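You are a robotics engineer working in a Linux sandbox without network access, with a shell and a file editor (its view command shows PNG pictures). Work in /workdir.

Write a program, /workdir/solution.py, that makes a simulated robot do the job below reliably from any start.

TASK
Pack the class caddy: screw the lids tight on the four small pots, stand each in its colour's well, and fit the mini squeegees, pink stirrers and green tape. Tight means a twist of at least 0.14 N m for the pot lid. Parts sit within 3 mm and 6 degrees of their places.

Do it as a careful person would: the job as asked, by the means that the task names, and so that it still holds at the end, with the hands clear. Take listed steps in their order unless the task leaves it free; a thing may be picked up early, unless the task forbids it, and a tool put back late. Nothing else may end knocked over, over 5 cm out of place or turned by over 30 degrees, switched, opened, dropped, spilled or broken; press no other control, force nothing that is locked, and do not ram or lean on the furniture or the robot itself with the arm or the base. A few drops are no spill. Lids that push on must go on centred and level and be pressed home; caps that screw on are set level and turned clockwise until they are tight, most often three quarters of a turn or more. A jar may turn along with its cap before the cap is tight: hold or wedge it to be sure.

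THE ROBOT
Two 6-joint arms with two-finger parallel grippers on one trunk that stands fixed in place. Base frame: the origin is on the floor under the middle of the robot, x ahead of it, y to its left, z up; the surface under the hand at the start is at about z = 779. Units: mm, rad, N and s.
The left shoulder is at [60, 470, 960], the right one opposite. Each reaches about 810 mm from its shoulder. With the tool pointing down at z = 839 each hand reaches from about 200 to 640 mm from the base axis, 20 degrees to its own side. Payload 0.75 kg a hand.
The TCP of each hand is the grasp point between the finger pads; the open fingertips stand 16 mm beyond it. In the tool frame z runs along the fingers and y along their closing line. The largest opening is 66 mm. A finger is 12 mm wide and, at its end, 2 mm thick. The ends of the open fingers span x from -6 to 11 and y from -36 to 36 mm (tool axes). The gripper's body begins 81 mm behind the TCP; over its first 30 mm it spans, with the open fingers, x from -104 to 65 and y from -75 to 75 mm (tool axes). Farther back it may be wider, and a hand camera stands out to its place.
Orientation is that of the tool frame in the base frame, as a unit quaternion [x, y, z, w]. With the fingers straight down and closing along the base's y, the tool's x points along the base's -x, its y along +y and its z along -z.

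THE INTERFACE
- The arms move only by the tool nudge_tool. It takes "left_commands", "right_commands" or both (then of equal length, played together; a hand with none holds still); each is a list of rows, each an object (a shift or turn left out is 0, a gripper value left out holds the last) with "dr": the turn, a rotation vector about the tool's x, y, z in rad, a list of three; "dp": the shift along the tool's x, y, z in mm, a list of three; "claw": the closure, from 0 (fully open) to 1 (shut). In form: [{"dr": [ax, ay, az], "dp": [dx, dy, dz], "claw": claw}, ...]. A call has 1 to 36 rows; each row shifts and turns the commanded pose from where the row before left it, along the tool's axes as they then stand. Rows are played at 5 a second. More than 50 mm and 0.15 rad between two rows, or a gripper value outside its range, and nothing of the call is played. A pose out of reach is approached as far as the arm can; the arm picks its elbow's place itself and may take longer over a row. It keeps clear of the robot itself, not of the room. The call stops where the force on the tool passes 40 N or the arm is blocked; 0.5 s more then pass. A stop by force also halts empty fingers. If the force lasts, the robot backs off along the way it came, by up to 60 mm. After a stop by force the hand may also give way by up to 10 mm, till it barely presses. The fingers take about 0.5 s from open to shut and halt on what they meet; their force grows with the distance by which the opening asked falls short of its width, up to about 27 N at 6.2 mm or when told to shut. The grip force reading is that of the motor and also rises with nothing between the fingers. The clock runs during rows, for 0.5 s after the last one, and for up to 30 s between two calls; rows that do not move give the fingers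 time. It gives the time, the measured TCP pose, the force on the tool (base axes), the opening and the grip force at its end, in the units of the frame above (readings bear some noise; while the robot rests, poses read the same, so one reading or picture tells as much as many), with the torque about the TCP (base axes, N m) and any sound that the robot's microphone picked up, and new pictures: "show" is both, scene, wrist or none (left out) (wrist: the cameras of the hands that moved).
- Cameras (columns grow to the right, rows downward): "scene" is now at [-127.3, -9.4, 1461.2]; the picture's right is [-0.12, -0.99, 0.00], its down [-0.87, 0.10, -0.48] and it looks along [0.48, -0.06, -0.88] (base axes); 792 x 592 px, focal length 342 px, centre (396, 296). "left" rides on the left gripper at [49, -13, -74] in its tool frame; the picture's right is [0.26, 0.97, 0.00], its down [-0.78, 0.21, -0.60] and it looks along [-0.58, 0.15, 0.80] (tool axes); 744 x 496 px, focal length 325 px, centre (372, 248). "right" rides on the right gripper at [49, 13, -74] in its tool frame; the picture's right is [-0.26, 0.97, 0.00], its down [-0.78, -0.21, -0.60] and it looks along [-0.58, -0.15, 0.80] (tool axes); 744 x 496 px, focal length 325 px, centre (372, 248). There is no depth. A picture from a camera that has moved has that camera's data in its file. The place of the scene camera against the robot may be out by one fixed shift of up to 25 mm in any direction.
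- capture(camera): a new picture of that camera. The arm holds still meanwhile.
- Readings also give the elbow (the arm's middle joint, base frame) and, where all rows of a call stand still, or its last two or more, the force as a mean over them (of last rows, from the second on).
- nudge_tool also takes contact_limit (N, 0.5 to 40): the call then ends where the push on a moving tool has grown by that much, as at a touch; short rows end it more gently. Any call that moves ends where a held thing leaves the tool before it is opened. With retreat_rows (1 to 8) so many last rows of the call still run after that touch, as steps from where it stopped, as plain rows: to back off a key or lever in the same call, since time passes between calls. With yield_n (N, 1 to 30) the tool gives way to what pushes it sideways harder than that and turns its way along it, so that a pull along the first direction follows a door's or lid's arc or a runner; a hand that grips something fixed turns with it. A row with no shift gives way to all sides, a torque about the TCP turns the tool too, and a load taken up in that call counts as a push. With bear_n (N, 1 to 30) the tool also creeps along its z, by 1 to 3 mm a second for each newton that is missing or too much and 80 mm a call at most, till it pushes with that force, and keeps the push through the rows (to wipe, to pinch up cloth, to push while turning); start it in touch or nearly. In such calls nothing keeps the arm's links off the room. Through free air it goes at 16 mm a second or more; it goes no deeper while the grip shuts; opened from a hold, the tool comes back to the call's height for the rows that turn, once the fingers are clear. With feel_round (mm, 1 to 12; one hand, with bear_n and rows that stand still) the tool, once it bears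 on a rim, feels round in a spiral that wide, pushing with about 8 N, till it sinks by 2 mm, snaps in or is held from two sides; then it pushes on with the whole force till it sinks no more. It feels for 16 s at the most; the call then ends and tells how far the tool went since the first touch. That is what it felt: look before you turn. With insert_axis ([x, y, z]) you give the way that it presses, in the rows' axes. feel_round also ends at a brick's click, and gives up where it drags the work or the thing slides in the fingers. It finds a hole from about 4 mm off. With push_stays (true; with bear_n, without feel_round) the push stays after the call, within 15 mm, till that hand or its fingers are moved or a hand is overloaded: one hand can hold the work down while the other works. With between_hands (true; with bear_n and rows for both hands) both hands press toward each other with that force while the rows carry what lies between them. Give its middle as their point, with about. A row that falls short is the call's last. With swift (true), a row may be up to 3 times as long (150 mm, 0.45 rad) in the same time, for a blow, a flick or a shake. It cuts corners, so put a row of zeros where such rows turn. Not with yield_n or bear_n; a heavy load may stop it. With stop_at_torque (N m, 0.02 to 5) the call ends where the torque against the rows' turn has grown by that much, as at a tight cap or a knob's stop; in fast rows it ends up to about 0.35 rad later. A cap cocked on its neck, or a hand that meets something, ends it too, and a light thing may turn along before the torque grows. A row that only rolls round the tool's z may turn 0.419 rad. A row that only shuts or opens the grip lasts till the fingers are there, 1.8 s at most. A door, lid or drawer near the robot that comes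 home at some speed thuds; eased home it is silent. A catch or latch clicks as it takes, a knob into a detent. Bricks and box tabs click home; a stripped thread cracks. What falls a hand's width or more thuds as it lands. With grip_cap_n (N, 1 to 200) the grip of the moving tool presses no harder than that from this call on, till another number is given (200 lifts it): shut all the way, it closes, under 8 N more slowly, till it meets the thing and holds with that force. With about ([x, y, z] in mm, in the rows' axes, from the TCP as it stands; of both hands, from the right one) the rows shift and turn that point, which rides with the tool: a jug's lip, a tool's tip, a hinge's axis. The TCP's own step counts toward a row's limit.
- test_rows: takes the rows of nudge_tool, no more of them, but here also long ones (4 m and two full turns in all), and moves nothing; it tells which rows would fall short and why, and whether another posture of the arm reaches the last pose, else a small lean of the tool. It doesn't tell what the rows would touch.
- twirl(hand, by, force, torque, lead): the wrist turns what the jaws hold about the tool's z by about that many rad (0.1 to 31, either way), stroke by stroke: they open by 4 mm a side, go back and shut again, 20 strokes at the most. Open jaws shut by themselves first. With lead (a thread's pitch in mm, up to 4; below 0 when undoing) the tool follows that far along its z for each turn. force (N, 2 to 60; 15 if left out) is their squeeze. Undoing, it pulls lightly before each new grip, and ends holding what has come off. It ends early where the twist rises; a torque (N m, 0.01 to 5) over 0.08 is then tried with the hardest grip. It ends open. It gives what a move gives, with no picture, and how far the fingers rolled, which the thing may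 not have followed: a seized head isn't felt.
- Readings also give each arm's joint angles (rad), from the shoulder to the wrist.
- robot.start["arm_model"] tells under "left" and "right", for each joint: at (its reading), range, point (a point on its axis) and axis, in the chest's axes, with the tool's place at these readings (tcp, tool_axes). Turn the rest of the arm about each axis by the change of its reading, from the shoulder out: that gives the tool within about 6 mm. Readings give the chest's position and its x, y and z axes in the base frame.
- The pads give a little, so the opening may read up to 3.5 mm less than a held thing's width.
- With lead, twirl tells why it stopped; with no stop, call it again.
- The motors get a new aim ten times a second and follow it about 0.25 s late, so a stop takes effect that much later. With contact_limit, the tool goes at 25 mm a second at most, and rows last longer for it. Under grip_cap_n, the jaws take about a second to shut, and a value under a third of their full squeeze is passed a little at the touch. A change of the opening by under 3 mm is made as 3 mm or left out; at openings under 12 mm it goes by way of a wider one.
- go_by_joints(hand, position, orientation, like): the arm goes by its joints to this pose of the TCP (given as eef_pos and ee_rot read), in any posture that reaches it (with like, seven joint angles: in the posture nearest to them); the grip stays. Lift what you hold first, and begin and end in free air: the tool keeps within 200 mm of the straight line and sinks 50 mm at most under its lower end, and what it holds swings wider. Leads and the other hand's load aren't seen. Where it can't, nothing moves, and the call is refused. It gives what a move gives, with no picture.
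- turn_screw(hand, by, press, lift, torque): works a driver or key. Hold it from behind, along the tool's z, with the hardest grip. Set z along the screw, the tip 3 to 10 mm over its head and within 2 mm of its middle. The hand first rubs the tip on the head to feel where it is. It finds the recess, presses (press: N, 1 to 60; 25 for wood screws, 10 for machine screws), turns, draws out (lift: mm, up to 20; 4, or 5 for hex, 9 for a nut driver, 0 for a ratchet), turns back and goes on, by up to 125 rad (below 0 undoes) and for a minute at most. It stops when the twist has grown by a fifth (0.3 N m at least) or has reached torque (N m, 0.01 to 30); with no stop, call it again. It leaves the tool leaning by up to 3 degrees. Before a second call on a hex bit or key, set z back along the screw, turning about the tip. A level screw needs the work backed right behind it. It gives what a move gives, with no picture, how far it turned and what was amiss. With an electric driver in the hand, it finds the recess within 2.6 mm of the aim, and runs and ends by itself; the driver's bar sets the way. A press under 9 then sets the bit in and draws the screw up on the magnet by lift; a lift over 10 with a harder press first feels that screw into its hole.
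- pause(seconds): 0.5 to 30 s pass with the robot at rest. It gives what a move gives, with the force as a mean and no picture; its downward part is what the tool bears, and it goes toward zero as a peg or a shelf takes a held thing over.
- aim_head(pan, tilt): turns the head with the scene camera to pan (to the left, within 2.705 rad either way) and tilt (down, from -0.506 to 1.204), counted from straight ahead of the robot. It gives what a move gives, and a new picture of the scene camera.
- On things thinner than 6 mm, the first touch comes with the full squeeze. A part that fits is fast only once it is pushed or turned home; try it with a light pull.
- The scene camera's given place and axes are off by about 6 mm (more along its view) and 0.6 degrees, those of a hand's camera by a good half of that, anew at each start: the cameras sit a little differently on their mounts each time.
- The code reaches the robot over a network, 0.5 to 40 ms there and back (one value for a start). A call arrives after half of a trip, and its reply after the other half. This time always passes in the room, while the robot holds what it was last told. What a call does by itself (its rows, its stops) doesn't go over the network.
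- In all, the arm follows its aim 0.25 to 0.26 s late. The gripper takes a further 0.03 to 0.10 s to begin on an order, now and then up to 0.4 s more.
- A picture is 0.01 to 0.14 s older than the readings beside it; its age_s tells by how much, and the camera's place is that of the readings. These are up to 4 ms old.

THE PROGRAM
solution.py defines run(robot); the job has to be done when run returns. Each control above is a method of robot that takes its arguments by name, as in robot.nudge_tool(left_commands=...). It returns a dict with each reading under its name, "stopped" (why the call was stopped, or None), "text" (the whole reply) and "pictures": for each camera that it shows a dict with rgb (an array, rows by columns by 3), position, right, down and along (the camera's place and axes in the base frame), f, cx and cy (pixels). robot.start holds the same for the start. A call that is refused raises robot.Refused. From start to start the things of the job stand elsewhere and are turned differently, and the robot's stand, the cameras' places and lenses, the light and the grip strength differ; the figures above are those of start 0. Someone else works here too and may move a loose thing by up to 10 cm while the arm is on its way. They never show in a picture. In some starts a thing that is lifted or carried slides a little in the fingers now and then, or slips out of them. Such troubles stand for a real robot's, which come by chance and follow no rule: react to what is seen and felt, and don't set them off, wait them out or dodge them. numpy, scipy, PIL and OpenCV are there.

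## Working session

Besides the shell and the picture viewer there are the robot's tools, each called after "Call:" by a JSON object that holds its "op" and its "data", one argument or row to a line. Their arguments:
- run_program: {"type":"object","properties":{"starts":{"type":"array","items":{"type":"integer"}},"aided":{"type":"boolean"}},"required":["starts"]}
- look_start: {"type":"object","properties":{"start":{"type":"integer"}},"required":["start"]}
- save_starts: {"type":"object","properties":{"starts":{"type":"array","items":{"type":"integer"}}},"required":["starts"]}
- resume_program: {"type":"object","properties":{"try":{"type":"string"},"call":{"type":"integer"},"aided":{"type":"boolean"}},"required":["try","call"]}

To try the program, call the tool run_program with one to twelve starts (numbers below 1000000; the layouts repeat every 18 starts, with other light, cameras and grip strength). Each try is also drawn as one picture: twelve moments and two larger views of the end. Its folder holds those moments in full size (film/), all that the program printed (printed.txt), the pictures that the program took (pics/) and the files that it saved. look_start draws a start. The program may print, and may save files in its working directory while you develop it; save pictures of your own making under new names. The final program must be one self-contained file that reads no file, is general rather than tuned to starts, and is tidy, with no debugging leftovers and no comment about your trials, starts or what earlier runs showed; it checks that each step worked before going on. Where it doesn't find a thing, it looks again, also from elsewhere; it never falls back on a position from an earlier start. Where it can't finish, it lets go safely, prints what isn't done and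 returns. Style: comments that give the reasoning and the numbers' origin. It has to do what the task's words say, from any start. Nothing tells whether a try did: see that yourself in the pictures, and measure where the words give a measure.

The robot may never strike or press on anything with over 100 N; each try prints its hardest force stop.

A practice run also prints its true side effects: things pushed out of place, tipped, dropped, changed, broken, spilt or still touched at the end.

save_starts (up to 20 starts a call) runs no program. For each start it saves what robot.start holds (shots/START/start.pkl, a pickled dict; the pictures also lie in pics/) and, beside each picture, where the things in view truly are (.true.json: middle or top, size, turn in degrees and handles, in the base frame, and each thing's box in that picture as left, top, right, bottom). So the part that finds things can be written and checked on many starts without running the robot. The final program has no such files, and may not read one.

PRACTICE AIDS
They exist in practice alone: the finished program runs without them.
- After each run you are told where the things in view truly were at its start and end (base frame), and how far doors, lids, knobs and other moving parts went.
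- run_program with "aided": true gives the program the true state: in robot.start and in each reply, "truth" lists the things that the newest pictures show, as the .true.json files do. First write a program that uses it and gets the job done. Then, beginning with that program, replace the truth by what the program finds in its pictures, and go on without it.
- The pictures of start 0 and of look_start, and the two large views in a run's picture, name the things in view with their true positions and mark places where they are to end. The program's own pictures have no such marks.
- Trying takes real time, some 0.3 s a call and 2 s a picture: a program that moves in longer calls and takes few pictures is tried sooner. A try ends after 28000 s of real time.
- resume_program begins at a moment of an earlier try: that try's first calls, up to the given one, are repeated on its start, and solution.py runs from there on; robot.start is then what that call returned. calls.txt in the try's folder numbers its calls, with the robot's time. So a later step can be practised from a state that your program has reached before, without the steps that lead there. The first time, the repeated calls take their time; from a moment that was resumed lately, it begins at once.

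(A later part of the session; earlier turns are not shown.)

```bash
cd /workdir; cat dev/src/e_view.py dev/src/f_sight.py
```

```text
# ---------------------------------------------------------------------------------------------
# Pictures
# ---------------------------------------------------------------------------------------------

# A pixel's tone is three log ratios: blue to red, green to both of these, and its brightness to
# the table's. The table's wood also serves as the white balance. These are bounds on the tones.
WOOD, WOOD_BOUNDS = np.array([-0.5, 0, 0]), np.array([(-0.95, -0.12, 4.45), (-0.3, 0.1, 5.5)])
TONES = {"red": ((-9, -9, -9), (-0.6, -0.2, -0.25)), "yellow": ((-9, 0.13, -9), (-0.42, 9, 9)),
         "white": ((-0.32, -0.1, -0.2), (0.11, 0.1, 9)), "blue": ((0.04, -0.12, -0.7), (9, 0.14, 9)),
         "lid": ((-0.7, -0.14, -9), (0.35, 0.12, -0.38)), "tape": ((-0.55, 0.14, -9), (0.15, 9, 9)),
         "squeegee": ((0.1, 0.14, -9), (9, 9, 9)), "stirrer": ((-0.95, -9, -0.95), (0, -0.11, 9)),
         "black": ((-9, -0.14, -9), (9, 0.12, -0.9))}
DARK_FLOOR = 12  # added to brightnesses before they are compared, to keep grain out of the darks
WORK_AREA = np.array([450, 0, TABLE, 360])  # a disc of table within reach: its middle and radius


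def finger_wedges(width):
    """Hulls of the two fingers in the tool frame, fitted to their silhouettes in the hand's camera."""
    sections = [((-3, 10), (0, 2.5), 16.5), ((-11, 25), (6, 32), -49), ((-30, 12), (8, 32), -67)]  # spans in x and y, and z
    return [np.array([[x, side * (width / 2 + y), z] for xs, ys, z in sections for x in xs for y in ys]) for side in (-1, 1)]


class View:
    """A picture with the pose of its camera, and a mask of what is hidden in it."""

    def __init__(self, picture, camera):
        self.rgb = picture["rgb"]
        self.colour = cv2.GaussianBlur(self.rgb.astype(np.float32), (0, 0), 0.6)
        self.focal = picture["f"]
        self.centre = np.array([picture["cx"], picture["cy"]]) - 0.5  # pixels count from their middles
        self.hidden = np.zeros(self.rgb.shape[:2], np.uint8)
        self.camera = camera
        red, green, blue = np.moveaxis(np.log(self.colour + DARK_FLOOR), -1, 0)
        tone = np.dstack([blue - red, green - (red + blue) / 2, (red + green + blue) / 3])
        probes = np.mgrid[:tone.shape[1]:4, :tone.shape[0]:4].reshape(2, -1).T
        places, tones = self.at_height(probes, TABLE), tone[probes[:, 1], probes[:, 0]]
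        is_wood = np.all((tones > WOOD_BOUNDS[0]) & (tones < WOOD_BOUNDS[1]), 1)
        is_wood &= length(places - WORK_AREA[:3]) < WORK_AREA[3]
        cast = np.median(tones[is_wood] if is_wood.any() else WOOD_BOUNDS, 0) - WOOD
        unclipped = np.clip((255 - self.colour.max(-1, keepdims=True)) / 50, [0, 0, 1], 1)  # glare has no cast
        self.tone = tone - cast * unclipped
        self.likenesses = {}

    def likeness(self, name):
        """For each pixel, from 0 to 1, whether it has this colour."""
        if name not in self.likenesses:
            low, high = TONES[name]
            inside = np.minimum(self.tone - low, high - self.tone) / [0.12, 0.08, 0.3]
            self.likenesses[name] = np.clip(0.5 + inside.min(-1), 0, 1).astype(np.float32)
        return self.likenesses[name]

    def project(self, points, pose=np.eye(4)):
        seen = carry(inverse(self.camera) @ pose, points)
        return seen[..., :2] / np.maximum(seen[..., 2:], 1.0) * self.focal + self.centre

    def at_height(self, pixels, z):
        rays = np.insert((pixels - self.centre) / self.focal, 2, 1.0, -1) @ self.camera[:3, :3].T
        return origin(self.camera) + rays * (z - self.camera[Z, 3]) / np.minimum(rays[..., 2:], -1e-3)

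    def hull(self, points, pose=np.eye(4)):
        return cv2.convexHull(np.clip(self.project(points, pose), -4000, 4000).round().astype(np.int32))

    def hide(self, points, pose, margin=3):
        hull = self.hull(points, pose)
        cv2.fillConvexPoly(self.hidden, hull, 1)
        cv2.polylines(self.hidden, [hull], True, 1, 2 * margin)

    def without(self, things, margin=3):
        """The same view with these things hidden too."""
        view = copy.copy(self)
        view.hidden = self.hidden.copy()
        for thing in things:
            points = carry(thing.pose, thing.shape.points)
            view.hide(np.maximum(points, [-np.inf, -np.inf, thing.floor()]), np.eye(4), margin)
        return view

    def shows(self, pixels):
        rows, columns = self.hidden.shape
        inside = np.all((pixels > 3) & (pixels < [columns - 4, rows - 4]), -1)
        return inside & (sample(self.hidden, pixels, cv2.INTER_NEAREST) == 0)


def hand_view(arm):
    view = View(arm.robot.capture(camera=arm.side)["pictures"][arm.side], arm.camera(arm.q))
    for wedge in finger_wedges(arm.width):
        view.hide(wedge, arm.pose)
    return view


def sample(image, pixels, method=cv2.INTER_LINEAR):
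    rows = pixels.astype(np.float32).reshape(-1, pixels.shape[-2], 2)
    values = [cv2.remap(image, batch, None, method, borderMode=cv2.BORDER_REPLICATE)
              for batch in np.array_split(rows, len(rows) // 30000 + 1)]  # remap takes 32767 rows at most
    return np.concatenate(values).reshape(pixels.shape[:-1] + image.shape[2:])


def strongest_step(image, pixels, normals, span, contrast):
    """Search across an outline for the edge: where it is, to a part of a pixel, and how strong.
    contrast rates the colour steps (inside less outside) along each line of search."""
    offsets = np.arange(-span - 1, span + 1.01, 0.5)
    profile = sample(image, pixels[:, None] + offsets[:, None] * normals[:, None])
    score = contrast(profile[:, :-2] - profile[:, 2:])
    best, each = np.argmax(score[:, 1:-1], 1) + 1, np.arange(len(pixels))
    before, peak, after = score[each, best - 1], score[each, best], score[each, best + 1]
    offset = offsets[best + 1] + 0.25 * (before - after) / np.minimum(before - 2 * peak + after, -1e-6)
    is_peak = (peak >= before) & (peak >= after)
    return pixels + np.where(is_peak, offset, 0)[:, None] * normals, np.where(is_peak, peak, 0)


class Fit:
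    """A model's pose, fitted to edges in a view. find_edges(pose, span) gives the model's points
    in view, the edges found for them, the normals there and the weights (0: no edge). spread says
    how far the pose may differ from the guess, as a step in the guess's axes."""

    def __init__(self, view, guess, spread, find_edges, spans, start=None):
        pose = guess if start is None else start
        prior = np.diag(1 / np.square(spread))
        self.support, self.count, self.information = 0.0, 0, np.zeros((6, 6))
        nudges = np.array([step_pose(step) for step in 1e-4 * np.eye(6)])
        for span in spans:
            points, edges, normals, weights = find_edges(pose, span)
            if np.count_nonzero(weights) < 8:
                self.support, self.count = 0.0, 0
                break
            for _ in range(4):
                misfit = np.sum((view.project(points, pose) - edges) * normals, -1)
                slope = (np.sum((view.project(points, pose @ nudges) - edges) * normals, -1) - misfit).T / 1e-4
                # Cauchy weights shed edges that belong to something else.
                trust = weights / (1 + (misfit / (0.25 * span)) ** 2) / max(0.25 * span, 1.0) ** 2
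                self.information = slope.T @ (trust[:, None] * slope)
                pull = slope.T @ (trust * misfit) + prior @ step_between(guess, pose)
                pose = pose @ step_pose(-np.linalg.solve(self.information + prior, pull))
            self.count = np.count_nonzero((weights > 0) & (np.abs(misfit) < 1.0))
            self.support = self.count / len(points)
        self.pose = pose


# ---------------------------------------------------------------------------------------------
# Seeing the caddy
# ---------------------------------------------------------------------------------------------

# The way that red, green and blue change from the wood to each painted ring, and to a dark slot.
RING_STEPS = unit(np.array([[-0.15, -0.9, -0.3], [0.3, 0.55, 0.1], [0.3, 0.6, 1.1], [-0.3, 0.3, 1.1]]))
SLOT_STEP = unit(np.array([-1.0, -1.0, -0.8]))


def caddy_marks():
    """Points along the edges on the caddy's top, with outward normals and colour steps.
    The top's own outline is wood against wood, so it has no step (zero)."""
    marks = []
    for (x, y), step in zip(WELLS.values(), RING_STEPS):
        marks += [(RING_RADIUS * normal + [x, y, 0], normal, step) for normal in circle(1, 0)]
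    oblongs = [(centre, SLOT_SIZE[kind], SLOT_STEP) for kind in SLOTS for centre in SLOTS[kind]]
    for centre, size, step in oblongs + [((0, 0), CADDY_SIZE, np.zeros(3))]:
        for along, side in itertools.product((X, Y), (-1, 1)):
            normal, half = side * np.eye(3)[1 - along], size[along] / 2 - 1.2  # keep off the corners
            middle = np.r_[centre, 0] + normal * size[1 - along] / 2
            marks += [(middle + offset * np.eye(3)[along], normal, step)
                      for offset in np.linspace(-half, half, int(3 * np.sqrt(size[along]) if step.any() else size[along] / 8))]
    return [np.array(column) for column in zip(*marks)]


MARKS, MARK_NORMALS, MARK_STEPS = caddy_marks()
PAINTED = MARK_STEPS.any(1)


def best_caddy_pose(view, poses, use=PAINTED):
    """Of many poses, the one at which the rings and slots stand out most from the wood."""
    tone = cv2.GaussianBlur(np.log(view.colour + DARK_FLOOR), (0, 0), 1.2)
    scores = []
    for batch in np.array_split(poses, len(poses) // 500 + 1):
        inner, outer = (view.project((MARKS + side * 2.2 * MARK_NORMALS)[use], batch) for side in (-1, 1))
        steps = np.sum((sample(tone, inner) - sample(tone, outer)) * MARK_STEPS[use], -1)
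        scores.append(np.sum(np.clip(steps, -0.4, 0.4) * view.shows(inner), -1))
    return poses[np.argmax(np.concatenate(scores))]


def fit_caddy(view, guess, spread, start=None, spans=(8, 6, 4, 3, 2, 2), weights=np.ones(len(MARKS))):
    def find_edges(pose, span):
        pixels = view.project(MARKS, pose)
        along = unit(view.project(MARKS + 0.1 * np.cross(MARK_NORMALS, [0, 0, 1]), pose) - pixels)
        normals = np.stack([along[:, 1], -along[:, 0]], 1)
        use = view.shows(pixels) & (weights > 0) & (PAINTED | (span <= 3))  # the outline is easily confused
        if not use.any():
            return MARKS[use], pixels[use], normals[use], weights[use]
        edges, strength = strongest_step(
            view.colour, pixels[use], normals[use], span,
            lambda steps: np.where(PAINTED[use, None], np.sum(steps * MARK_STEPS[use, None], -1), length(steps)))
        return MARKS[use], edges, normals[use], weights[use] * (strength > 6)  # 6 is above the grain

    return Fit(view, guess, np.array(spread, float), find_edges, spans, start)


# ---------------------------------------------------------------------------------------------
# Seeing the loose things
# ---------------------------------------------------------------------------------------------

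def outline(view, thing, poses, count, floor):
    """For each part of a thing: points spread evenly along its outline in the view, their pixels,
    the outward normals, and which of them show (those below floor are inside a holder)."""
    directions = circle(1, 0, count)[:, :2].T
    extents = [view.project(part, poses) @ directions for part in thing.shape.parts]
    for part, extent, tone in zip(thing.shape.parts, extents, thing.tones):
        corners = part[np.argmax(extent, -2)]
        sides = np.diff(view.project(np.concatenate([corners, corners[:, :1]], 1), poses), axis=1)
        ends = np.cumsum(length(sides), 1)
        along = ends[:, -1:] * (np.arange(count) + 0.5) / count
        side = np.arange(len(poses))[:, None], np.sum(ends[:, None] < along[..., None], -1)
        share = ((ends[side] - along) / np.maximum(length(sides)[side], 1e-9))[..., None]
        points = share * corners[side] + (1 - share) * np.roll(corners, -1, 1)[side]
        pixels = view.project(points, poses)
        shows = view.shows(pixels) & (carry(poses, points)[..., Z] > floor)
        for other in extents:
            if other is not extent and tone != "lid":  # a lid stands out against its pot too
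                shows &= np.any(pixels @ directions > other.max(1)[:, None], -1)
        yield points, pixels, unit(sides[side])[..., ::-1] * [1, -1], shows


FOUND, TRACE = 0.26, 0.12  # matches: a thing in plain sight gives about 0.5, bare table about 0


def match(view, thing, poses, floor=0.0):
    """How well a thing would fit at each pose, up to 1: its colour just inside its outline and
    not just outside. The worst half of the outline counts again, as the corner of something large
    fits on one half only."""
    halves = np.array([np.roll(np.arange(24) < 12, first) for first in range(24)], float)
    scores = [np.zeros(0)]
    for batch in (poses[first:first + 1000] for first in range(0, len(poses), 1000)):
        offset = np.maximum(2 * view.focal / length(origin(batch) - origin(view.camera)), 1.6)[:, None, None]
        parts = []
        for tone, (_, pixels, normals, shows) in zip(thing.tones, outline(view, thing, batch, 24, floor)):
            inner, outer = (sample(view.likeness(tone), pixels + k * offset * normals) for k in (-1, 1.3))
            by_half = (((inner - outer) * shows) @ halves + 0.3) / (shows @ halves + 1)  # unseen: a weak fit
            parts.append((by_half.mean(1) + by_half.min(1)) / 2)
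        scores.append(np.mean(parts, 0))
    return np.concatenate(scores)


def worth_matching(view, thing, poses):
    """A quick test for many poses: is the thing's colour there at all?"""
    top = thing.shape.parts[-1]
    probes = 0.7 * top[::len(top) // 8] + 0.3 * top.mean(0)
    return sample(view.likeness(thing.tones[-1]), view.project(probes, poses)).mean(1) > 0.3


def fit_thing(view, thing, guess, spread, start=None, floor=0.0, spans=(9, 6, 4, 3, 2, 2)):
    # The colour's own step says precisely where an edge is, and the likeness that it is the right one.
    images = [np.dstack([view.colour, cv2.GaussianBlur(view.likeness(tone), (0, 0), 1.5)]) for tone in thing.tones]

    def contrast(steps):
        return length(steps[..., :3]) * np.sqrt(np.clip(4 * steps[..., 3], 0, 1))

    def find_edges(pose, span):
        found = []
        for image, part in zip(images, outline(view, thing, pose[None], 96, floor)):
            points, pixels, normals, shows = (column[0] for column in part)
            edges, strength = strongest_step(image, pixels, normals, span, contrast)
            found.append([column[shows] for column in (points, edges, normals, 1.0 * (strength > 3))])
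        return [np.concatenate(column) for column in zip(*found)]

    return Fit(view, guess, np.array(spread, float), find_edges, spans, start)


TABLE_GRID = grid((180, 760), (-560, 560), 4)  # all of the table that the arms can reach


def find_caddy(view):
    """The caddy anywhere on the table: likely places of its yellow ring, then any turn about those."""
    places = TABLE_GRID @ shift(z=CADDY_TOP)
    ring, beyond = (sample(view.likeness("yellow"), view.project(circle(radius, 0, 16), places)).mean(1)
                    for radius in (RING_RADIUS - 3, RING_RADIUS + 6))
    poses = combine(places[np.argsort(beyond - ring)[:60]], spins(180)) @ inverse(shift(*WELLS["yellow"]))
    return best_caddy_pose(view, poses)
```

```bash
cd /workdir; cat dev/src/g_world.py dev/src/h_calib.py
```

```text
# ---------------------------------------------------------------------------------------------
# What stands where, and ways through it
# ---------------------------------------------------------------------------------------------

# The hand behind the fingers, in the tool frame (the task's figures, split up as the pictures
# show it): the fingers' rail, the cameras on either side of it, the motor and the wrist.
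HAND_BOXES = [((-30, -75, -111), (42, 75, -81)), ((-104, -23, -138), (-30, 23, -94)),
              ((36, -35, -115), (66, 35, -74)), ((-35, -35, -215), (35, 35, -111))]
FINGERTIP = 16.0
FURNITURE = [Box(np.eye(4), (-500, -1500, 0), (1500, 1500, TABLE)),
             Box(np.eye(4), (-500, -1500, 0), (165, 1500, 836))]  # the robot's own platform
# The robot bars its hands from here, going by where it believes them to be (found with test_rows).
BARRED = Box(np.eye(4), (-500, -1500, 0), (180, 1500, 836))
HEADROOM = Box(np.eye(4), (0, -1500, 0), (1500, 1500, TABLE + 115))  # stirrers stand 90 mm high
PARKED = np.array([0.2, -0.15, 1.7, 0.0, 1.6, 0.0])  # high and aside, out of the head camera's sight
PASSING_GAP = 18.0  # a fast arm strays by about a centimetre


def balls_filling(low, high, radius, margin):
    """Balls (x, y, z, radius) on a grid that fill a box."""
    low, high = np.asarray(low, float), np.asarray(high, float)
    radius = min(radius, np.min(high - low) / 2)
    axes = [np.linspace(a + radius, b - radius, int((b - a - 2 * radius) / (1.6 * radius) + 1.9))
            for a, b in zip(low, high)]
    return np.array([[*centre, radius + margin] for centre in itertools.product(*axes)])


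BODY_BALLS = np.vstack([balls_filling(low, high, 35, 6) for low, high in HAND_BOXES])


def hand_balls(width):
    """The hand as balls. The fingers are wedges; their margin grows toward the wrist."""
    balls = [BODY_BALLS]
    for back, side in itertools.product((1.5, 6, 12, 20, 30, 42, 56, 72), (-1, 1)):
        half = 1 + 0.16 * back
        count = 4 if back < 25 else 3
        balls.append([[x, side * (width / 2 + half), FINGERTIP - back, half + 0.07 * back]
                      for x in np.linspace(-6 - 0.1 * back + half, 10.5 + 0.29 * back - half, count)])
        if 25 < back < 60:  # the edge of the inner face flares out farther than the rest
            balls.append([[-0.25 * back, side * (width / 2 + 4), FINGERTIP - back, 7]])
    return np.vstack(balls)


def shape_balls(shape):
    balls = np.vstack([balls_filling(part.min(0), part.max(0), 8, 1) for part in shape.parts])
    if shape.is_round:  # draw the corners in
        out = length(balls[:, :2])
        balls[:, :2] *= np.minimum((shape.width / 2 + 1 - balls[:, 3]) / np.maximum(out, 1), 1)[:, None]
    return balls


def gaps(poses, balls, boxes):
    """The least gap between the balls and each box (last axis), at each pose of the balls' frame."""
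    centres = carry(poses, balls[:, :3])
    return np.stack([np.min(box.distance(centres) - balls[:, 3], -1) for box in boxes], -1)


class Thing:
    def __init__(self, kind, shape, colour=None):
        self.kind, self.shape, self.colour = kind, shape, colour
        self.name = f"{colour} {kind}" if colour else kind
        self.tones = [colour or kind] * len(shape.parts)
        self.pose = None  # None: not found
        self.last_pose = None  # where it was lost
        self.tumbled = False  # it has fallen, and may have come to rest anywhere and anyhow
        self.grasp = None  # while it is held, its pose in the tool frame
        self.tight = False  # of a pot: its lid is on and tight
        self.seats = []  # where it may go, as poses in the caddy's frame
        self.first_slot = self.slot = None  # while it stands in the drying block, its pose in the block's frame
        self.seat = None  # once it is in the caddy, its pose in the caddy's frame
        self.packed = False  # it has been seen to sit right there
        self.false_leads = []  # poses at which it was seen from afar, but not from close by
        self.reversals = 0  # how often a look has turned it end for end since it was last moved

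    def lose(self, pose):
        self.tumbled |= self.grasp is not None or self.seat is not None or len(self.false_leads) > 1
        self.last_pose, self.pose, self.grasp, self.seat, self.packed = pose, None, None, None, False
        self.reversals = 0

    def reshape(self, shape):
        if shape is not self.shape:  # a pot gains or loses its lid
            self.pose = None if self.pose is None else self.pose @ shift(z=shape.grip_height - self.shape.grip_height)
            self.shape, self.tones = shape, [self.colour, "lid" if shape is SHUT_POT else self.colour]

    def clearest(self):
        """What to look for: of a shut pot in or over its well only the lid, as the well has the pot's colour."""
        return Thing("lid", LID) if self.shape is SHUT_POT and (self.seat is not None or self.grasp is not None) else self

    def floor(self):
        """The level below which it is hidden in its holder."""
        if self.seat is not None and self.kind != "tape":
            return CADDY_TOP + 1.5
        return 0.0 if self.slot is None else TABLE + BLOCK_SIZE[Z] + 1.5


class World:
    def __init__(self, arms):
        self.arms = arms
        self.random = np.random.default_rng(0)
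        self.caddy = self.block = None
        self.area = None  # the part of the table that is known to be good for putting things down
        self.pots = [Thing("pot", OPEN_POT, colour) for colour in COLOURS]
        self.lids = [Thing("lid", LID) for _ in COLOURS]
        self.squeegees = [Thing("squeegee", SQUEEGEE) for _ in SLOTS["squeegee"]]
        self.stirrers = [Thing("stirrer", STIRRER) for _ in SLOTS["stirrer"]]
        self.tape = Thing("tape", TAPE)
        self.tape.seats = [shift(*PEG, TAPE.grip_height)]
        for pot in self.pots:
            pot.seats = [shift(*WELLS[pot.colour], SHUT_POT.grip_height - HOLE_DEPTH)]
        for parts in self.squeegees, self.stirrers:
            kind, height = parts[0].kind, parts[0].shape.grip_height
            seats = [shift(*slot, height - HOLE_DEPTH) for slot in SLOTS[kind]]
            for part, slot in zip(parts, BLOCK_SLOTS[kind]):
                part.seats = seats
                part.first_slot = part.slot = shift(*slot, height - BLOCK_DEPTH)

    @property
    def things(self):
        return itertools.chain(self.pots, self.lids, self.squeegees, self.stirrers, [self.tape])

    def lost_lids(self):
        return [lid for lid in self.lids if lid.pose is None and lid.last_pose is not None]

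    def put_lid_on(self, pot, lid):
        self.lids.remove(lid)
        pot.reshape(SHUT_POT)

    def take_lid_off(self, pot):
        lid = Thing("lid", LID)
        self.lids.append(lid)
        pot.reshape(OPEN_POT)
        return lid

    def standing(self, but=()):
        """The things that are known to be on the table or in a holder."""
        return [thing for thing in self.things if thing.pose is not None and thing.grasp is None and thing not in but]

    def set_caddy(self, pose):
        self.caddy = flat(pose, CADDY_TOP)
        for thing in self.things:
            if thing.seat is not None:
                thing.pose = self.caddy @ thing.seat

    def set_block(self, pose):
        self.block = pose
        for thing in self.things:
            if thing.slot is not None:
                thing.pose = pose @ thing.slot

    def holders(self):
        boxes = [Box(pose, size * [-0.5, -0.5, -1], size * [0.5, 0.5, 0])
                 for pose, size in ((self.caddy, CADDY_SIZE), (self.block, BLOCK_SIZE)) if pose is not None]
        return boxes + ([] if self.caddy is None else PEG_SHAPE.boxes(self.caddy @ shift(*PEG, PEG_SHAPE.grip_height)))

    def boxes(self, but):
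        return self.holders() + [box for thing in self.standing(but) for box in thing.shape.boxes(thing.pose)]

    def backdrop(self):
        """Close behind the task's things lies other gear; its printing frame stands 45 mm high."""
        if self.area is None:
            return []
        far = max([self.area.max_bound[X]] + [carry(thing.pose, thing.shape.points)[:, X].max() for thing in self.standing()])
        return [Box(np.eye(4), (far + 30, -1500, 0), (1500, 1500, TABLE + 50))]

    def obstacles(self, but=()):
        return FURNITURE + self.backdrop() + self.boxes(but)

    def room(self, thing, poses):
        """The gap between a thing at these poses and the task's other things."""
        return gaps(poses, shape_balls(thing.shape), self.boxes(but=[thing])).min(-1)

    def on_top(self, spots):
        """Shifts along the table, each raised to the top of the holder that stands there."""
        probes = origin(spots) + [0, 0, TABLE + 1]
        return shift(z=np.max([(box.top - TABLE) * (box.distance(probes) < 0) for box in self.holders()], 0)) @ spots

    def in_holder(self, thing, pose):
        return gaps(pose, shape_balls(thing.shape), self.holders()).min(-1) < -3

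    def in_wood(self, thing, poses):
        """Whether a thing would overlap a holder, other than by dipping into a well or hanging on the peg."""
        openings = self.caddy @ shift(*np.transpose([*WELLS.values(), PEG]))
        may_dip = thing.shape.is_round & (apart(poses[..., None, :, :], openings).min(-1) < RING_RADIUS)
        return self.in_holder(thing, poses) & ~may_dip

    def survey_area(self):
        """There is surely table between the things. Its front edge runs square to the robot."""
        points = np.vstack([carry(thing.pose, circle(22, 0)) for thing in self.standing()] + [carry(self.caddy, MARKS)])
        low, high = points.min(0), points.max(0)
        self.area = Delaunay(np.vstack([points[:, :2], [[low[X] + 10, low[Y] + 10], [low[X] + 10, high[Y] - 10]]]))

    def over_table(self, points):
        """Whether all these points (last but one axis) lie over that area."""
        return np.all(self.area.find_simplex(points[..., :2]) >= 0, -1)

    def other(self, arm):
        return self.arms[arm is self.arms[0]]

    @staticmethod
    def balls(arm):
        """The hand, with what it holds."""
        if arm.load is None:
            return hand_balls(arm.width)
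        load = shape_balls(arm.load.shape)
        return np.vstack([hand_balls(arm.width), np.c_[carry(arm.load.grasp, load[:, :3]), load[:, 3]]])

    @staticmethod
    def arm_boxes(arm, q):
        tool, finger = arm.tool(q), arm.width / 2
        return ([Box(tool, low, high) for low, high in HAND_BOXES]
                + [Box(tool, (-14, -finger - 26, -81), (34, finger + 26, -25)),
                   Box(tool, (-10, -finger - 15, -25), (22, finger + 15, FINGERTIP)),
                   Box(arm.elbow(q), (-40, -40, -40), (40, 40, FOREARM + 40), rounded=True)])

    @staticmethod
    def ways(arm, goal):
        """Ways to some joint angles, the plainest first: straight, over the top, or drawn back toward
        the shoulder. Going straight in joint space keeps the arm within its ranges."""
        ends = arm.tool(np.array([arm.q, goal]))
        heights, homeward = origin(ends)[:, Z], unit(arm.shoulder[:2] - origin(ends)[:, :2])
        # The lowest comes first, so that a thing that slips out falls least.
        rises = [heights.max() + rise - heights for rise in (0, 15, 30, 50, 75, 105, 140, 180)]
        detours = [shift(z=rise) @ ends for rise in rises]
        for rise in np.zeros(2), rises[0], rises[3]:
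            drawn = shift(*130 * homeward.T, rise) @ ends
            detours += [drawn[1:], drawn[:1], drawn]
        between = (arm.solve(detour, pull_in=True) for detour in detours)
        return [np.array([arm.q, goal])] + [np.array([arm.q, *each, goal]) for each in between if reached(each).all()]

    def free_way(self, arm, goal, boxes):
        """The first way that passes all the boxes well, else the one that does best; None if none does."""
        best, best_lack, balls = None, np.inf, self.balls(arm)
        for way in self.ways(arm, goal):
            path = np.vstack([np.linspace(a, b, int(np.abs(b - a).max() / 0.025) + 2) for a, b in zip(way, way[1:])])
            poses = arm.tool(path)
            gap = np.c_[gaps(poses, balls, boxes), gaps(arm.believed(path), hand_balls(arm.width), [BARRED])]
            run = np.r_[0, np.cumsum(length(np.diff(origin(poses), axis=0)))][:, None]
            # Near its ends the way may be as close to something as the ends themselves are.
            needed = np.minimum(np.minimum(gap[0] + 0.3 * run, gap[-1] + 0.3 * (run[-1] - run)) - 2, PASSING_GAP)
            lack = np.max(needed - gap)
            if lack < best_lack and np.all(gap > np.minimum(needed, 4)):
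                best, best_lack = way, lack
            if best_lack <= 0:
                break
        return best

    def travel(self, arm, goal, extra=()):
        """Take an arm to these joint angles, past everything."""
        if not reached(goal):
            raise Setback(f"the {arm.side} arm does not reach there")
        other = self.other(arm)
        boxes = self.obstacles() + self.arm_boxes(other, other.q) + list(extra)
        if other.load is not None:
            boxes += other.load.shape.boxes(other.pose @ other.load.grasp)
        way = self.free_way(arm, goal, boxes)
        if way is None:
            raise Setback(f"the {arm.side} arm has no free way")
        # The arm trails its aim and would cut the corners, so each leg is a move of its own.
        for before, q in zip(way, way[1:]):
            if np.abs(q - before).max() > 0.001:
                arm.follow([q], pace=0.7 if arm.load else 1.0)

    def viewpoints(self, arm, point, scatter, distances, count=1500):
        """Postures, well above everything, from which a point shows over the fingers. They are
        drawn anew each time, so that a second look does not share the blind spots of the first."""
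        draw = partial(self.random.uniform, size=count)
        target = point + scatter * np.stack([draw(-0.4, 0.4), draw(-1, 1), np.zeros(count)], 1)
        heading = np.arctan2(*(target - arm.shoulder)[:, [Y, X]].T) + draw(-1.2, 1.2)
        tool = turn(Z, heading) @ turn(Y, -draw(-0.3, 0.9)) @ DOWN @ turn(Z, draw(-2.8, 2.8))
        sight = unit(np.array([0, -0.4, 1])) * draw(*distances)[:, None]  # the picture's upper middle
        tool[:, :3, 3] = target - carry(tool @ arm.mount, sight[:, None])[:, 0]
        q, other = arm.solve(tool), self.other(arm)
        clear = gaps(tool, hand_balls(OPEN), [HEADROOM] + self.arm_boxes(other, other.q)).min(-1) > 10
        return q[clear & np.all(q > JOINT_MIN + SPARE, 1) & (np.abs(q[:, SWIVEL]) < 1.4) & (q[:, WRIST] > 0.4)]

    def look_down_on(self, poses, arms, distances):
        """The steepest view that one of these hands can get, with all these poses in the band
        of its picture that lies above the fingers and what they hold."""
        points, ways = origin(np.array(poses)), []
        for arm in arms:
            q = self.viewpoints(arm, points.mean(0), 40, distances, 3000)
            seen = carry(inverse(arm.camera(q)), points)
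            rows = seen[..., Y] / seen[..., Z]  # in focal lengths below the picture's middle
            astray = np.maximum(np.abs(rows + 0.52) - (0.19 if arm.load is None else 0.03), 0).max(1)
            ways += zip(apart(arm.camera(q), shift(*points.mean(0))) + 1000 * astray, itertools.repeat(arm), q)
        if not ways:
            raise Setback("no hand can look there")
        _, arm, q = min(ways, key=lambda way: way[0])
        self.park(self.other(arm))
        self.travel(arm, q, [HEADROOM])
        view = hand_view(arm)
        if arm.load is not None:
            view.hide(arm.load.shape.points, arm.pose @ arm.load.grasp)
        return view

    def park(self, arm):
        if not is_parked(arm):
            self.travel(arm, parked(arm))


def parked(arm):
    return PARKED * [-np.sign(arm.shoulder[Y]), 1, 1, 1, 1, 1]


def is_parked(arm):
    return np.abs(arm.q - parked(arm)).max() < 0.1


def flat(pose, z):
    """A pose laid level at a given height."""
    return shift(*origin(pose)[:2], z) @ turn(Z, yaw_of(pose))


# ---------------------------------------------------------------------------------------------
# Calibration
# ---------------------------------------------------------------------------------------------

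class Calibration:
    """The arms' readings are out by up to 25 mm and 8 degrees, but in the same way all through a
    job. Each hand looks at the caddy from several postures, and the errors of both arms are
    fitted together with the caddy's place, so that all these looks agree."""

    LOOKS = 8  # six numbers each, for an arm's 17 unknowns
    CADDY_SPREAD = np.array([15, 15, 0.04])  # the head camera's doubt in x, y and yaw
    LOOK_FLOOR = np.array([0.25, 0.25, 0.25, 0.002, 0.002, 0.0015])  # no look is trusted beyond this

    def __init__(self, world):
        self.world, self.first_caddy = world, world.caddy
        self.looks = {arm: [] for arm in world.arms}
        self.unknowns = np.zeros(2 * len(ERROR_SPREAD) + 3)  # each in units of its spread
        self.covariance = np.eye(len(self.unknowns))

    def adopt(self, unknowns):
        for arm, errors in zip(self.world.arms, unknowns[:-3].reshape(2, -1)):
            arm.set_errors(errors * ERROR_SPREAD)
        x, y, yaw = unknowns[-3:] * self.CADDY_SPREAD
        self.world.caddy = self.first_caddy @ shift(x, y) @ turn(Z, yaw)

    def expected(self, arm, q):
        return inverse(arm.camera(q)) @ self.world.caddy

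    def slopes(self, arm, q):
        """How the caddy, as seen from these postures, changes with each unknown."""
        before, columns = self.expected(arm, q), []
        for change in 1e-3 * np.eye(len(self.unknowns)):
            self.adopt(self.unknowns + change)
            columns.append(step_between(before, self.expected(arm, q)) / 1e-3)
        self.adopt(self.unknowns)
        return np.stack(columns, -1)

    def misfits(self, unknowns):
        self.adopt(unknowns)
        rows = [unknowns]
        for arm, looks in self.looks.items():
            if looks:
                q, seen, weights = map(np.array, zip(*looks))
                rows.append((weights @ step_between(seen, self.expected(arm, q))[..., None]).ravel())
        return np.concatenate(rows)

    def look(self, arm):
        view = hand_view(arm)
        slope = self.slopes(arm, arm.q)
        doubt = slope @ self.covariance @ slope.T + np.diag(np.square(4 * self.LOOK_FLOOR))
        steps = self.world.random.multivariate_normal(np.zeros(6), 2 * doubt, 15000)
        tries = shift(*steps[:, :3].T) @ turn(X, steps[:, 3]) @ turn(Y, steps[:, 4]) @ turn(Z, steps[:, 5])
        start = best_caddy_pose(view, self.world.caddy @ tries)
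        fit = fit_caddy(view, self.world.caddy, [40, 40, 40, 0.2, 0.2, 0.2], start)
        if fit.support < 0.6 or fit.count < 100:
            return False
        doubt = np.linalg.inv(fit.information) + np.diag(np.square(self.LOOK_FLOOR))
        self.looks[arm].append((arm.q, inverse(view.camera) @ fit.pose, np.linalg.inv(np.linalg.cholesky(doubt))))
        solution = least_squares(self.misfits, self.unknowns, loss="soft_l1", f_scale=2, max_nfev=12)
        self.unknowns, self.covariance = solution.x, np.linalg.inv(solution.jac.T @ solution.jac)
        self.adopt(self.unknowns)
        return True

    def run(self):
        for arm in self.world.arms:
            postures = self.world.viewpoints(arm, origin(self.world.caddy @ shift(y=-15)), 50, (190, 290))
            for _ in range(2 * self.LOOKS):
                if len(self.looks[arm]) == self.LOOKS or not len(postures):
                    break
                # The next posture is the one with most to tell, for the way that it takes.
                slopes = self.slopes(arm, postures) / self.LOOK_FLOOR[:, None]
                gain = np.linalg.slogdet(np.eye(6) + slopes @ self.covariance @ np.swapaxes(slopes, 1, 2))[1]
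                best = np.argmax(gain - 0.3 * np.abs(postures - arm.q).max(1))
                self.world.travel(arm, postures[best], [HEADROOM])
                postures = np.delete(postures, best, 0)
                self.look(arm)
            self.world.park(arm)
            if len(self.looks[arm]) < self.LOOKS - 2:
                raise Setback(f"the {arm.side} hand could not make out the caddy")
        if np.sqrt(np.mean(np.square(self.misfits(self.unknowns)))) > 3:
            raise Setback("the looks at the caddy disagree; it may have been moved")
```

```bash
cd /workdir; cat dev/src/i_close.py dev/src/i_survey.py
```

```text
# ---------------------------------------------------------------------------------------------
# Close looks
# ---------------------------------------------------------------------------------------------

# How far a thing may be from where it is expected, as a step in its own axes.
SPREAD_UPRIGHT = [10, 10, 0.7, 0.005, 0.005, 0.01]
SPREAD_IN_HOLDER = [10, 10, 0.7, 0.06, 0.02, 0.06]
SPREAD_LYING = [10, 0.7, 10, 0.01, 0.3, 0.01]
SPREAD_PROPPED = [10, 10, 10, 0.3, 0.3, 0.3]
GOOD_FIT = 0.4  # the share of an outline that must lie on edges; labels and glare take the rest


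def best_fit(view, thing, tries, spread, floor=0.0):
    """Fit a thing, beginning at the three best of many poses that lie apart, since a shadow of
    about its colour may mislead one of them. None if it is not there."""
    tries, fits = tries[worth_matching(view, thing, tries)] if len(tries) > 1000 else tries, []
    tries = tries[np.argsort(-match(view, thing, tries, floor))]
    while len(tries) and len(fits) < 3:
        fits.append(fit_thing(view, thing, tries[0], spread, floor=floor))
        tries = tries[apart(tries, tries[0]) > 4]
    good = [fit for fit in fits if fit.support > GOOD_FIT and match(view, thing, fit.pose[None], floor)[0] > TRACE]
    return max(good, key=lambda fit: fit.support, default=None)


def propped_poses(world, view, thing, near):
    """Poses for a thing that may be propped up anyhow, on the table or on up to a pot's height of
    other things: rounds of random tries, each finer than the last and spread about its best."""
    random, shape = np.random.default_rng(0), thing.shape

    def steps(count, size, angle):
        poses = shift(*random.normal(0, size, (3, count)))
        poses[:, :3, :3] = Rotation.from_rotvec(random.normal(0, angle, (count, 3))).as_matrix()
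        return poses

    poses = near @ shape.middle @ steps(40000, 15, 2) @ inverse(shape.middle)
    poses = np.concatenate([poses, near @ steps(200, 2, 0.05)])  # it may well be as it was last seen
    # A round thing's outline is much the same upside down.
    poses = poses[worth_matching(view, thing, poses) & (tilt_of(poses) < (1.7 if shape.is_round else 2.3))]
    for size in 5, 3, 1.5:
        poses = poses[np.abs(shape.foot(poses) - TABLE - 22) < 26]
        poses = poses[~world.in_wood(thing, poses)]
        poses = combine(poses[np.argsort(-match(view, thing, poses))[:30]], steps(60, size, size / 25))
    return poses


def sight(world, view, thing):
    """Find a standing thing in a close view, to a part of a mm, and tell how it stands."""
    shape, pose, eye = thing.shape, thing.pose, origin(view.camera)
    view = view.without(other for other in world.standing(but=[thing])
                        if length(origin(other.pose) - eye) < length(origin(pose) - eye))
    nearby, fits, is_held_up = grid((-24, 24), (-24, 24), 3), [], thing.slot is not None or thing.seat is not None

    def consider(tries, spread, floor=0.0, doubt=0.0, seen=thing.clearest()):
        if fit := best_fit(view, seen, tries, spread, floor):
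            sunk_in = thing.tumbled and not is_held_up and world.in_wood(thing, fit.pose)
            fits.append((fit.support - doubt - 0.2 * sunk_in, fit.pose, spread))

    if is_held_up:
        consider(combine(nearby, pose @ turn(Z, np.array([-0.15, 0, 0.15]))), SPREAD_IN_HOLDER, thing.floor())
    else:
        there = nearby @ flat(pose @ shape.middle, 0)
        there = world.on_top(there) if thing.tumbled else there
        if shape.is_round:
            # Seen from nearly above, a pot's glossy side mirrors the table, and its foot is lost.
            for floor in [0.0] + [TABLE + 5] * (thing.kind == "pot"):
                consider(there @ shape.upright, SPREAD_UPRIGHT, floor)
        # Partly hidden or under glare, a lying part looks the same end for end. So the way it was thought
        # to point is favoured, and more after each reversal, lest two views overturn each other for ever.
        headings = turn(Z, np.arctan2(pose[Y, Z], pose[X, Z]) - yaw_of(pose)) @ spins(24)
        for half, doubt in zip(np.split(headings, 2), (0.1 * shape.is_round, 0.1 * (1 + thing.reversals))):
            consider(combine(there, half @ shape.lying), SPREAD_LYING, doubt=doubt)
    # A fit that is free in all six ways finds more edges, right or wrong, so it has to do well.
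    if thing.tumbled and (shape.is_round or not is_held_up) and not any(fit[0] > 0.7 for fit in fits):
        # The shadow under a propped lid passes for more of the lid, unless only what is black counts.
        for seen in [thing] + [Thing("black", LID)] * (shape is LID):
            consider(propped_poses(world, view, seen, pose), SPREAD_PROPPED, doubt=0.15, seen=seen)
    if thing.tumbled: say('  tumbled',thing.name,[(round(float(s),2),origin(p).round().tolist(),round(float(tilt_of(p)),2)) for s,p,_ in fits])
    support, found, spread = max(fits, key=lambda fit: fit[0], default=(0, None, None))
    if support < GOOD_FIT:
        thing.false_leads.append(pose)
        thing.lose(pose)
        raise Setback(f"the {thing.name} is not where it was seen")
    if spread is SPREAD_PROPPED:
        thing.seat = None
    if shape.is_round and np.dot(found[:3, Z], pose[:3, Z]) > 0.9:  # its turn about its own axis does not show
        found = found @ turn(Z, -yaw_of(inverse(pose) @ found))
    if thing.slot is not None:  # the block and the other parts in it go along
        world.set_block(shift(*origin(found - world.block @ thing.slot)[:2]) @ world.block)
    thing.pose = found
    thing.reversals += np.dot(found[:3, Z], pose[:3, Z]) < 0
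    if thing.seat is not None and not shape.is_round:
        # Its lean shows poorly, but the shift of its head well, and it pivots 5 mm down in its slot.
        seat, lever = world.caddy @ thing.seat, thing.seat[Z, 3] + 5
        x, y, z = origin(inverse(seat) @ found)
        thing.pose = seat @ step_pose([x, y, z, -y / lever, x / lever, 0])
    return found


def shows_hollow(view, lid):
    """Whether a lid at this pose, seen aslant, is upside down. Its far inner wall then shows, under
    half as bright as its middle, whereas its top is even to within a seventh."""
    away = lid @ turn(Z, np.arctan2(*-origin(inverse(lid) @ view.camera)[[Y, X]]) + np.linspace(-0.6, 0.6, 15))
    pixels = view.project(np.array([[5, 0, 6], [16, 0, 6]]), away)
    middle, wall = np.median(sample(view.colour, pixels).mean(-1) + DARK_FLOOR, 0)
    say('  hollow %.2f'%(wall/middle))
    return wall < 0.65 * middle


def nearness(seat):
    """Weights for the caddy's marks. Those near a seat count most, so that what is wrong with the
    arm's calibration is the same for the seat and for the thing above it."""
    return PAINTED * (0.2 + 1 / (1 + np.square(length(MARKS[:, :2] - origin(seat)[:2]) / 25)))


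def sight_caddy(view, world, seat):
    """Place the caddy as this view has it; False if it is not there."""
    view = view.without(world.standing())
    starts, showing = [world.caddy], PAINTED & view.shows(view.project(MARKS, world.caddy))
    if showing.any():
        starts.append(best_caddy_pose(view, world.caddy @ grid((-8, 8), (-8, 8), 1), showing))
    fit = max((fit_caddy(view, world.caddy, [4, 4, 0.8, 0.004, 0.004, 0.02], start, (5, 4, 3, 2, 2), nearness(seat))
               for start in starts), key=lambda each: each.count)
    if fit.support < GOOD_FIT or fit.count < 10:
        say('  caddy fit',fit.support,fit.count)
        return False
    world.set_caddy(fit.pose)
    return True


# ---------------------------------------------------------------------------------------------
# Surveying the table
# ---------------------------------------------------------------------------------------------

class Survey:
    """Keeps the world's picture of the table up to date, to within a few mm."""

    HEAD_AIMS = [(0.0, 0.95), (0.3, 0.85), (-0.3, 0.85)]  # pan and tilt
    CADDY_SPREAD = [20, 20, 15, 0.012, 0.012, 0.05]  # the head camera's error, as the task gives it

    def __init__(self, robot, world):
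        self.robot, self.world = robot, world
        self.head_aim, self.head_error = self.HEAD_AIMS[0], np.eye(4)

    def head_view(self):
        for arm in self.world.arms:
            self.world.park(arm)
        picture = self.robot.aim_head(pan=self.head_aim[0], tilt=self.head_aim[1])["pictures"]["scene"]
        return View(picture, self.head_error @ camera_reading(picture))

    def begin(self):
        """Find the caddy, calibrate the arms on it, and bring the head camera into line with them."""
        self.head_error = np.eye(4)
        for self.head_aim in self.HEAD_AIMS:
            view = self.head_view()
            fit = fit_caddy(view, find_caddy(view), self.CADDY_SPREAD, spans=(3, 2, 2, 2))
            if fit.support > 0.6:
                break
        else:
            raise Setback("the caddy is not in sight")
        middle = view.at_height(view.project(np.zeros((1, 3)), fit.pose), CADDY_TOP)[0]
        self.world.set_caddy(shift(*middle) @ turn(Z, yaw_of(fit.pose)))
        Calibration(self.world).run()
        fit = fit_caddy(self.head_view(), fit.pose, self.CADDY_SPREAD, spans=(3, 2, 2, 2))
        if fit.support < 0.6:
            raise Setback("the caddy was moved during the calibration")
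        self.head_error = self.world.caddy @ inverse(fit.pose)

    def update(self):
        """Look over the table with the head. What it misses, the hands look for from above."""
        world, view = self.world, self.head_view()
        self.check_caddy(view)
        for thing in world.things:
            if thing.slot is not None and thing.pose is None and world.block is not None:
                thing.pose = world.block @ thing.slot
        loose = [thing for thing in world.things if thing.seat is None and thing.grasp is None]
        lost = [thing for thing in loose if not self.still_there(view, thing)]
        racked = [thing for thing in loose if thing.slot is not None]
        if racked and all(thing in lost for thing in racked) and self.find_block(view, racked):
            lost = [thing for thing in lost if thing not in racked]
        if any(lid in lost for lid in world.lids):  # it may be on one of these
            lost += [pot for pot in loose if pot.shape is OPEN_POT]
        for thing in lost:
            if thing.pose is not None:
                thing.lose(thing.pose)
        for view in itertools.chain([view], self.hand_views()):
            for thing in world.things:
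                if thing.pose is None and self.locate(view, thing) and (thing.tumbled or thing.false_leads):
                    self.confirm(thing)
            if all(thing.pose is not None for thing in world.things):
                break
        if world.area is None:
            world.survey_area()

    def hand_views(self):
        """Views of where things were lost, and then all round the caddy."""
        world = self.world
        looks = [(thing.last_pose, world.arms) for thing in world.things if thing.pose is None and thing.last_pose is not None]
        looks += [(shift(x, y * np.sign(arm.shoulder[Y])) @ world.caddy, [arm])
                  for arm in world.arms for x, y in ((-130, 40), (-110, 230), (70, 210))]
        for place, arms in looks:
            with suppress(Setback):
                yield world.look_down_on([flat(place, TABLE)], arms, (260, 340))

    def confirm(self, thing):
        """From afar, a thing that may lie anyhow is easily misread."""
        with suppress(Setback):
            view = self.world.look_down_on([thing.pose], self.world.arms, (170, 240))
            self.locate(view, thing)
            sight(self.world, view, thing)

    def check_caddy(self, view):
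        world, spread = self.world, [20, 20, 0.5, 0.003, 0.003, 0.1]
        fit = fit_caddy(view.without(world.standing(), 1), world.caddy, spread, spans=(2, 2, 2))
        if fit.support < 0.6:
            poses = world.caddy @ combine(grid((-120, 120), (-120, 120), 4), turn(Z, np.linspace(-0.3, 0.3, 13)))
            moved = fit_caddy(view, best_caddy_pose(view, poses), spread, spans=(3, 2, 2, 2))
            fit = max(fit, moved, key=lambda each: each.count)
        if np.abs(carry(fit.pose, MARKS) - carry(world.caddy, MARKS)).max() > 4:
            world.set_caddy(fit.pose)

    def still_there(self, view, thing):
        if thing.pose is None:
            return False
        poses = grid((-20, 20), (-20, 20), 4) @ thing.pose
        scores, near = match(view, thing.clearest(), poses, thing.floor()), apart(poses, thing.pose) < 9
        return scores[near].max() > max(TRACE, 0.7 * scores.max())

    def find_block(self, view, racked):
        """The block is wood on wood, so it is found by the parts that stand in it."""
        top, first = TABLE + BLOCK_SIZE[Z], racked[0]
        places = TABLE_GRID @ shift(z=top + first.slot[Z, 3])
        places = places[sample(view.likeness(first.kind), view.project(np.zeros((1, 3)), places))[:, 0] > 0.3]
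        poses = combine(places, spins(72)) @ inverse(first.slot)
        for thing in racked:
            poses = poses[worth_matching(view, thing, poses @ thing.slot)] if len(poses) else poses
        if not len(poses):
            return False
        scores = np.mean([match(view, thing, poses @ thing.slot, top + 1.5) for thing in racked], 0)
        if self.world.block is not None:  # one or two parts say little about its turn
            scores -= 0.1 * np.abs(yaw_of(inverse(self.world.block) @ poses))
        if scores.max() < FOUND:
            return False
        self.world.set_block(poses[np.argmax(scores)])
        return True

    def whereabouts(self, thing):
        """Where and how a thing may be: pairs of the thing in such a state, and its poses in that."""
        world, near = self.world, grid((-6, 6), (-6, 6), 3)

        def state(shape=thing.shape, slot=None, seat=None):
            guess = copy.copy(thing)
            guess.reshape(shape)
            guess.slot, guess.seat = slot, seat
            return guess

        shape = thing.shape
        spots, attitudes = TABLE_GRID, [shape.upright] if shape.is_round else list(spins(24) @ shape.lying)
        if thing.tumbled:
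            spots = spots if shape is OPEN_POT else world.on_top(spots)  # an empty well looks like an open pot
            attitudes += list(spins(12) @ shape.lying) if thing.kind == "pot" else []
            for seat in thing.seats if shape is not OPEN_POT else []:
                if not any(other.seat is seat for other in world.standing(but=[thing])):
                    yield state(seat=seat), near @ world.caddy @ seat
            if thing.first_slot is not None:
                yield state(slot=thing.first_slot), near @ world.block @ thing.first_slot
        for attitude in attitudes:
            yield state(), spots @ attitude
        # A lid that slips may land on a pot, and one that has not taken hold may come off.
        if shape is OPEN_POT and world.lost_lids():
            yield state(SHUT_POT), spots @ SHUT_POT.upright
        if shape is SHUT_POT and not thing.tight:
            yield state(OPEN_POT), spots @ OPEN_POT.upright

    def locate(self, view, thing):
        """Search the whole table for a thing. Just how it stands is left to a close look."""
        world, finds = self.world, []
        if thing.slot is not None and world.block is None:
            return self.find_block(view, [part for part in world.things if part.slot is not None])
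        unclaimed = view.without((other for other in world.standing(but=[thing]) if other.tones[-1] == thing.tones[-1]), 1)
        near = world.caddy if thing.last_pose is None else thing.last_pose
        for guess, poses in self.whereabouts(thing):
            poses = poses[worth_matching(view, guess, poses) & unclaimed.shows(view.project(np.zeros((1, 3)), poses))[:, 0]]
            matches = match(view, guess.clearest(), poses, guess.floor()) - 0.1 * (guess.shape is not thing.shape)
            # Of equal matches the nearer is the likelier, and one that has misled before the less likely.
            scores = matches - apart(poses, near) / 4000 - 0.15 * sum(apart(poses, lead) < 20 for lead in thing.false_leads)
            if thing.pose is not None:  # another view has just shown it there
                scores += 0.3 * (apart(poses, thing.pose) < 20)
            in_holder = guess.slot is not None or guess.seat is not None
            for best in np.argsort(-scores):
                if matches[best] > FOUND and (in_holder or world.room(thing, poses[best]) > -8):
                    finds.append((scores[best], guess, poses[best]))
                    break
        if not finds:
            return False
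        _, guess, pose = max(finds, key=lambda find: find[0])
        if thing.shape is OPEN_POT and guess.shape is SHUT_POT:
            world.put_lid_on(thing, world.lost_lids()[0])
        elif guess.shape is not thing.shape:
            world.take_lid_off(thing).tumbled = True
        thing.pose, thing.slot, thing.seat = pose, guess.slot, guess.seat
        return True
```

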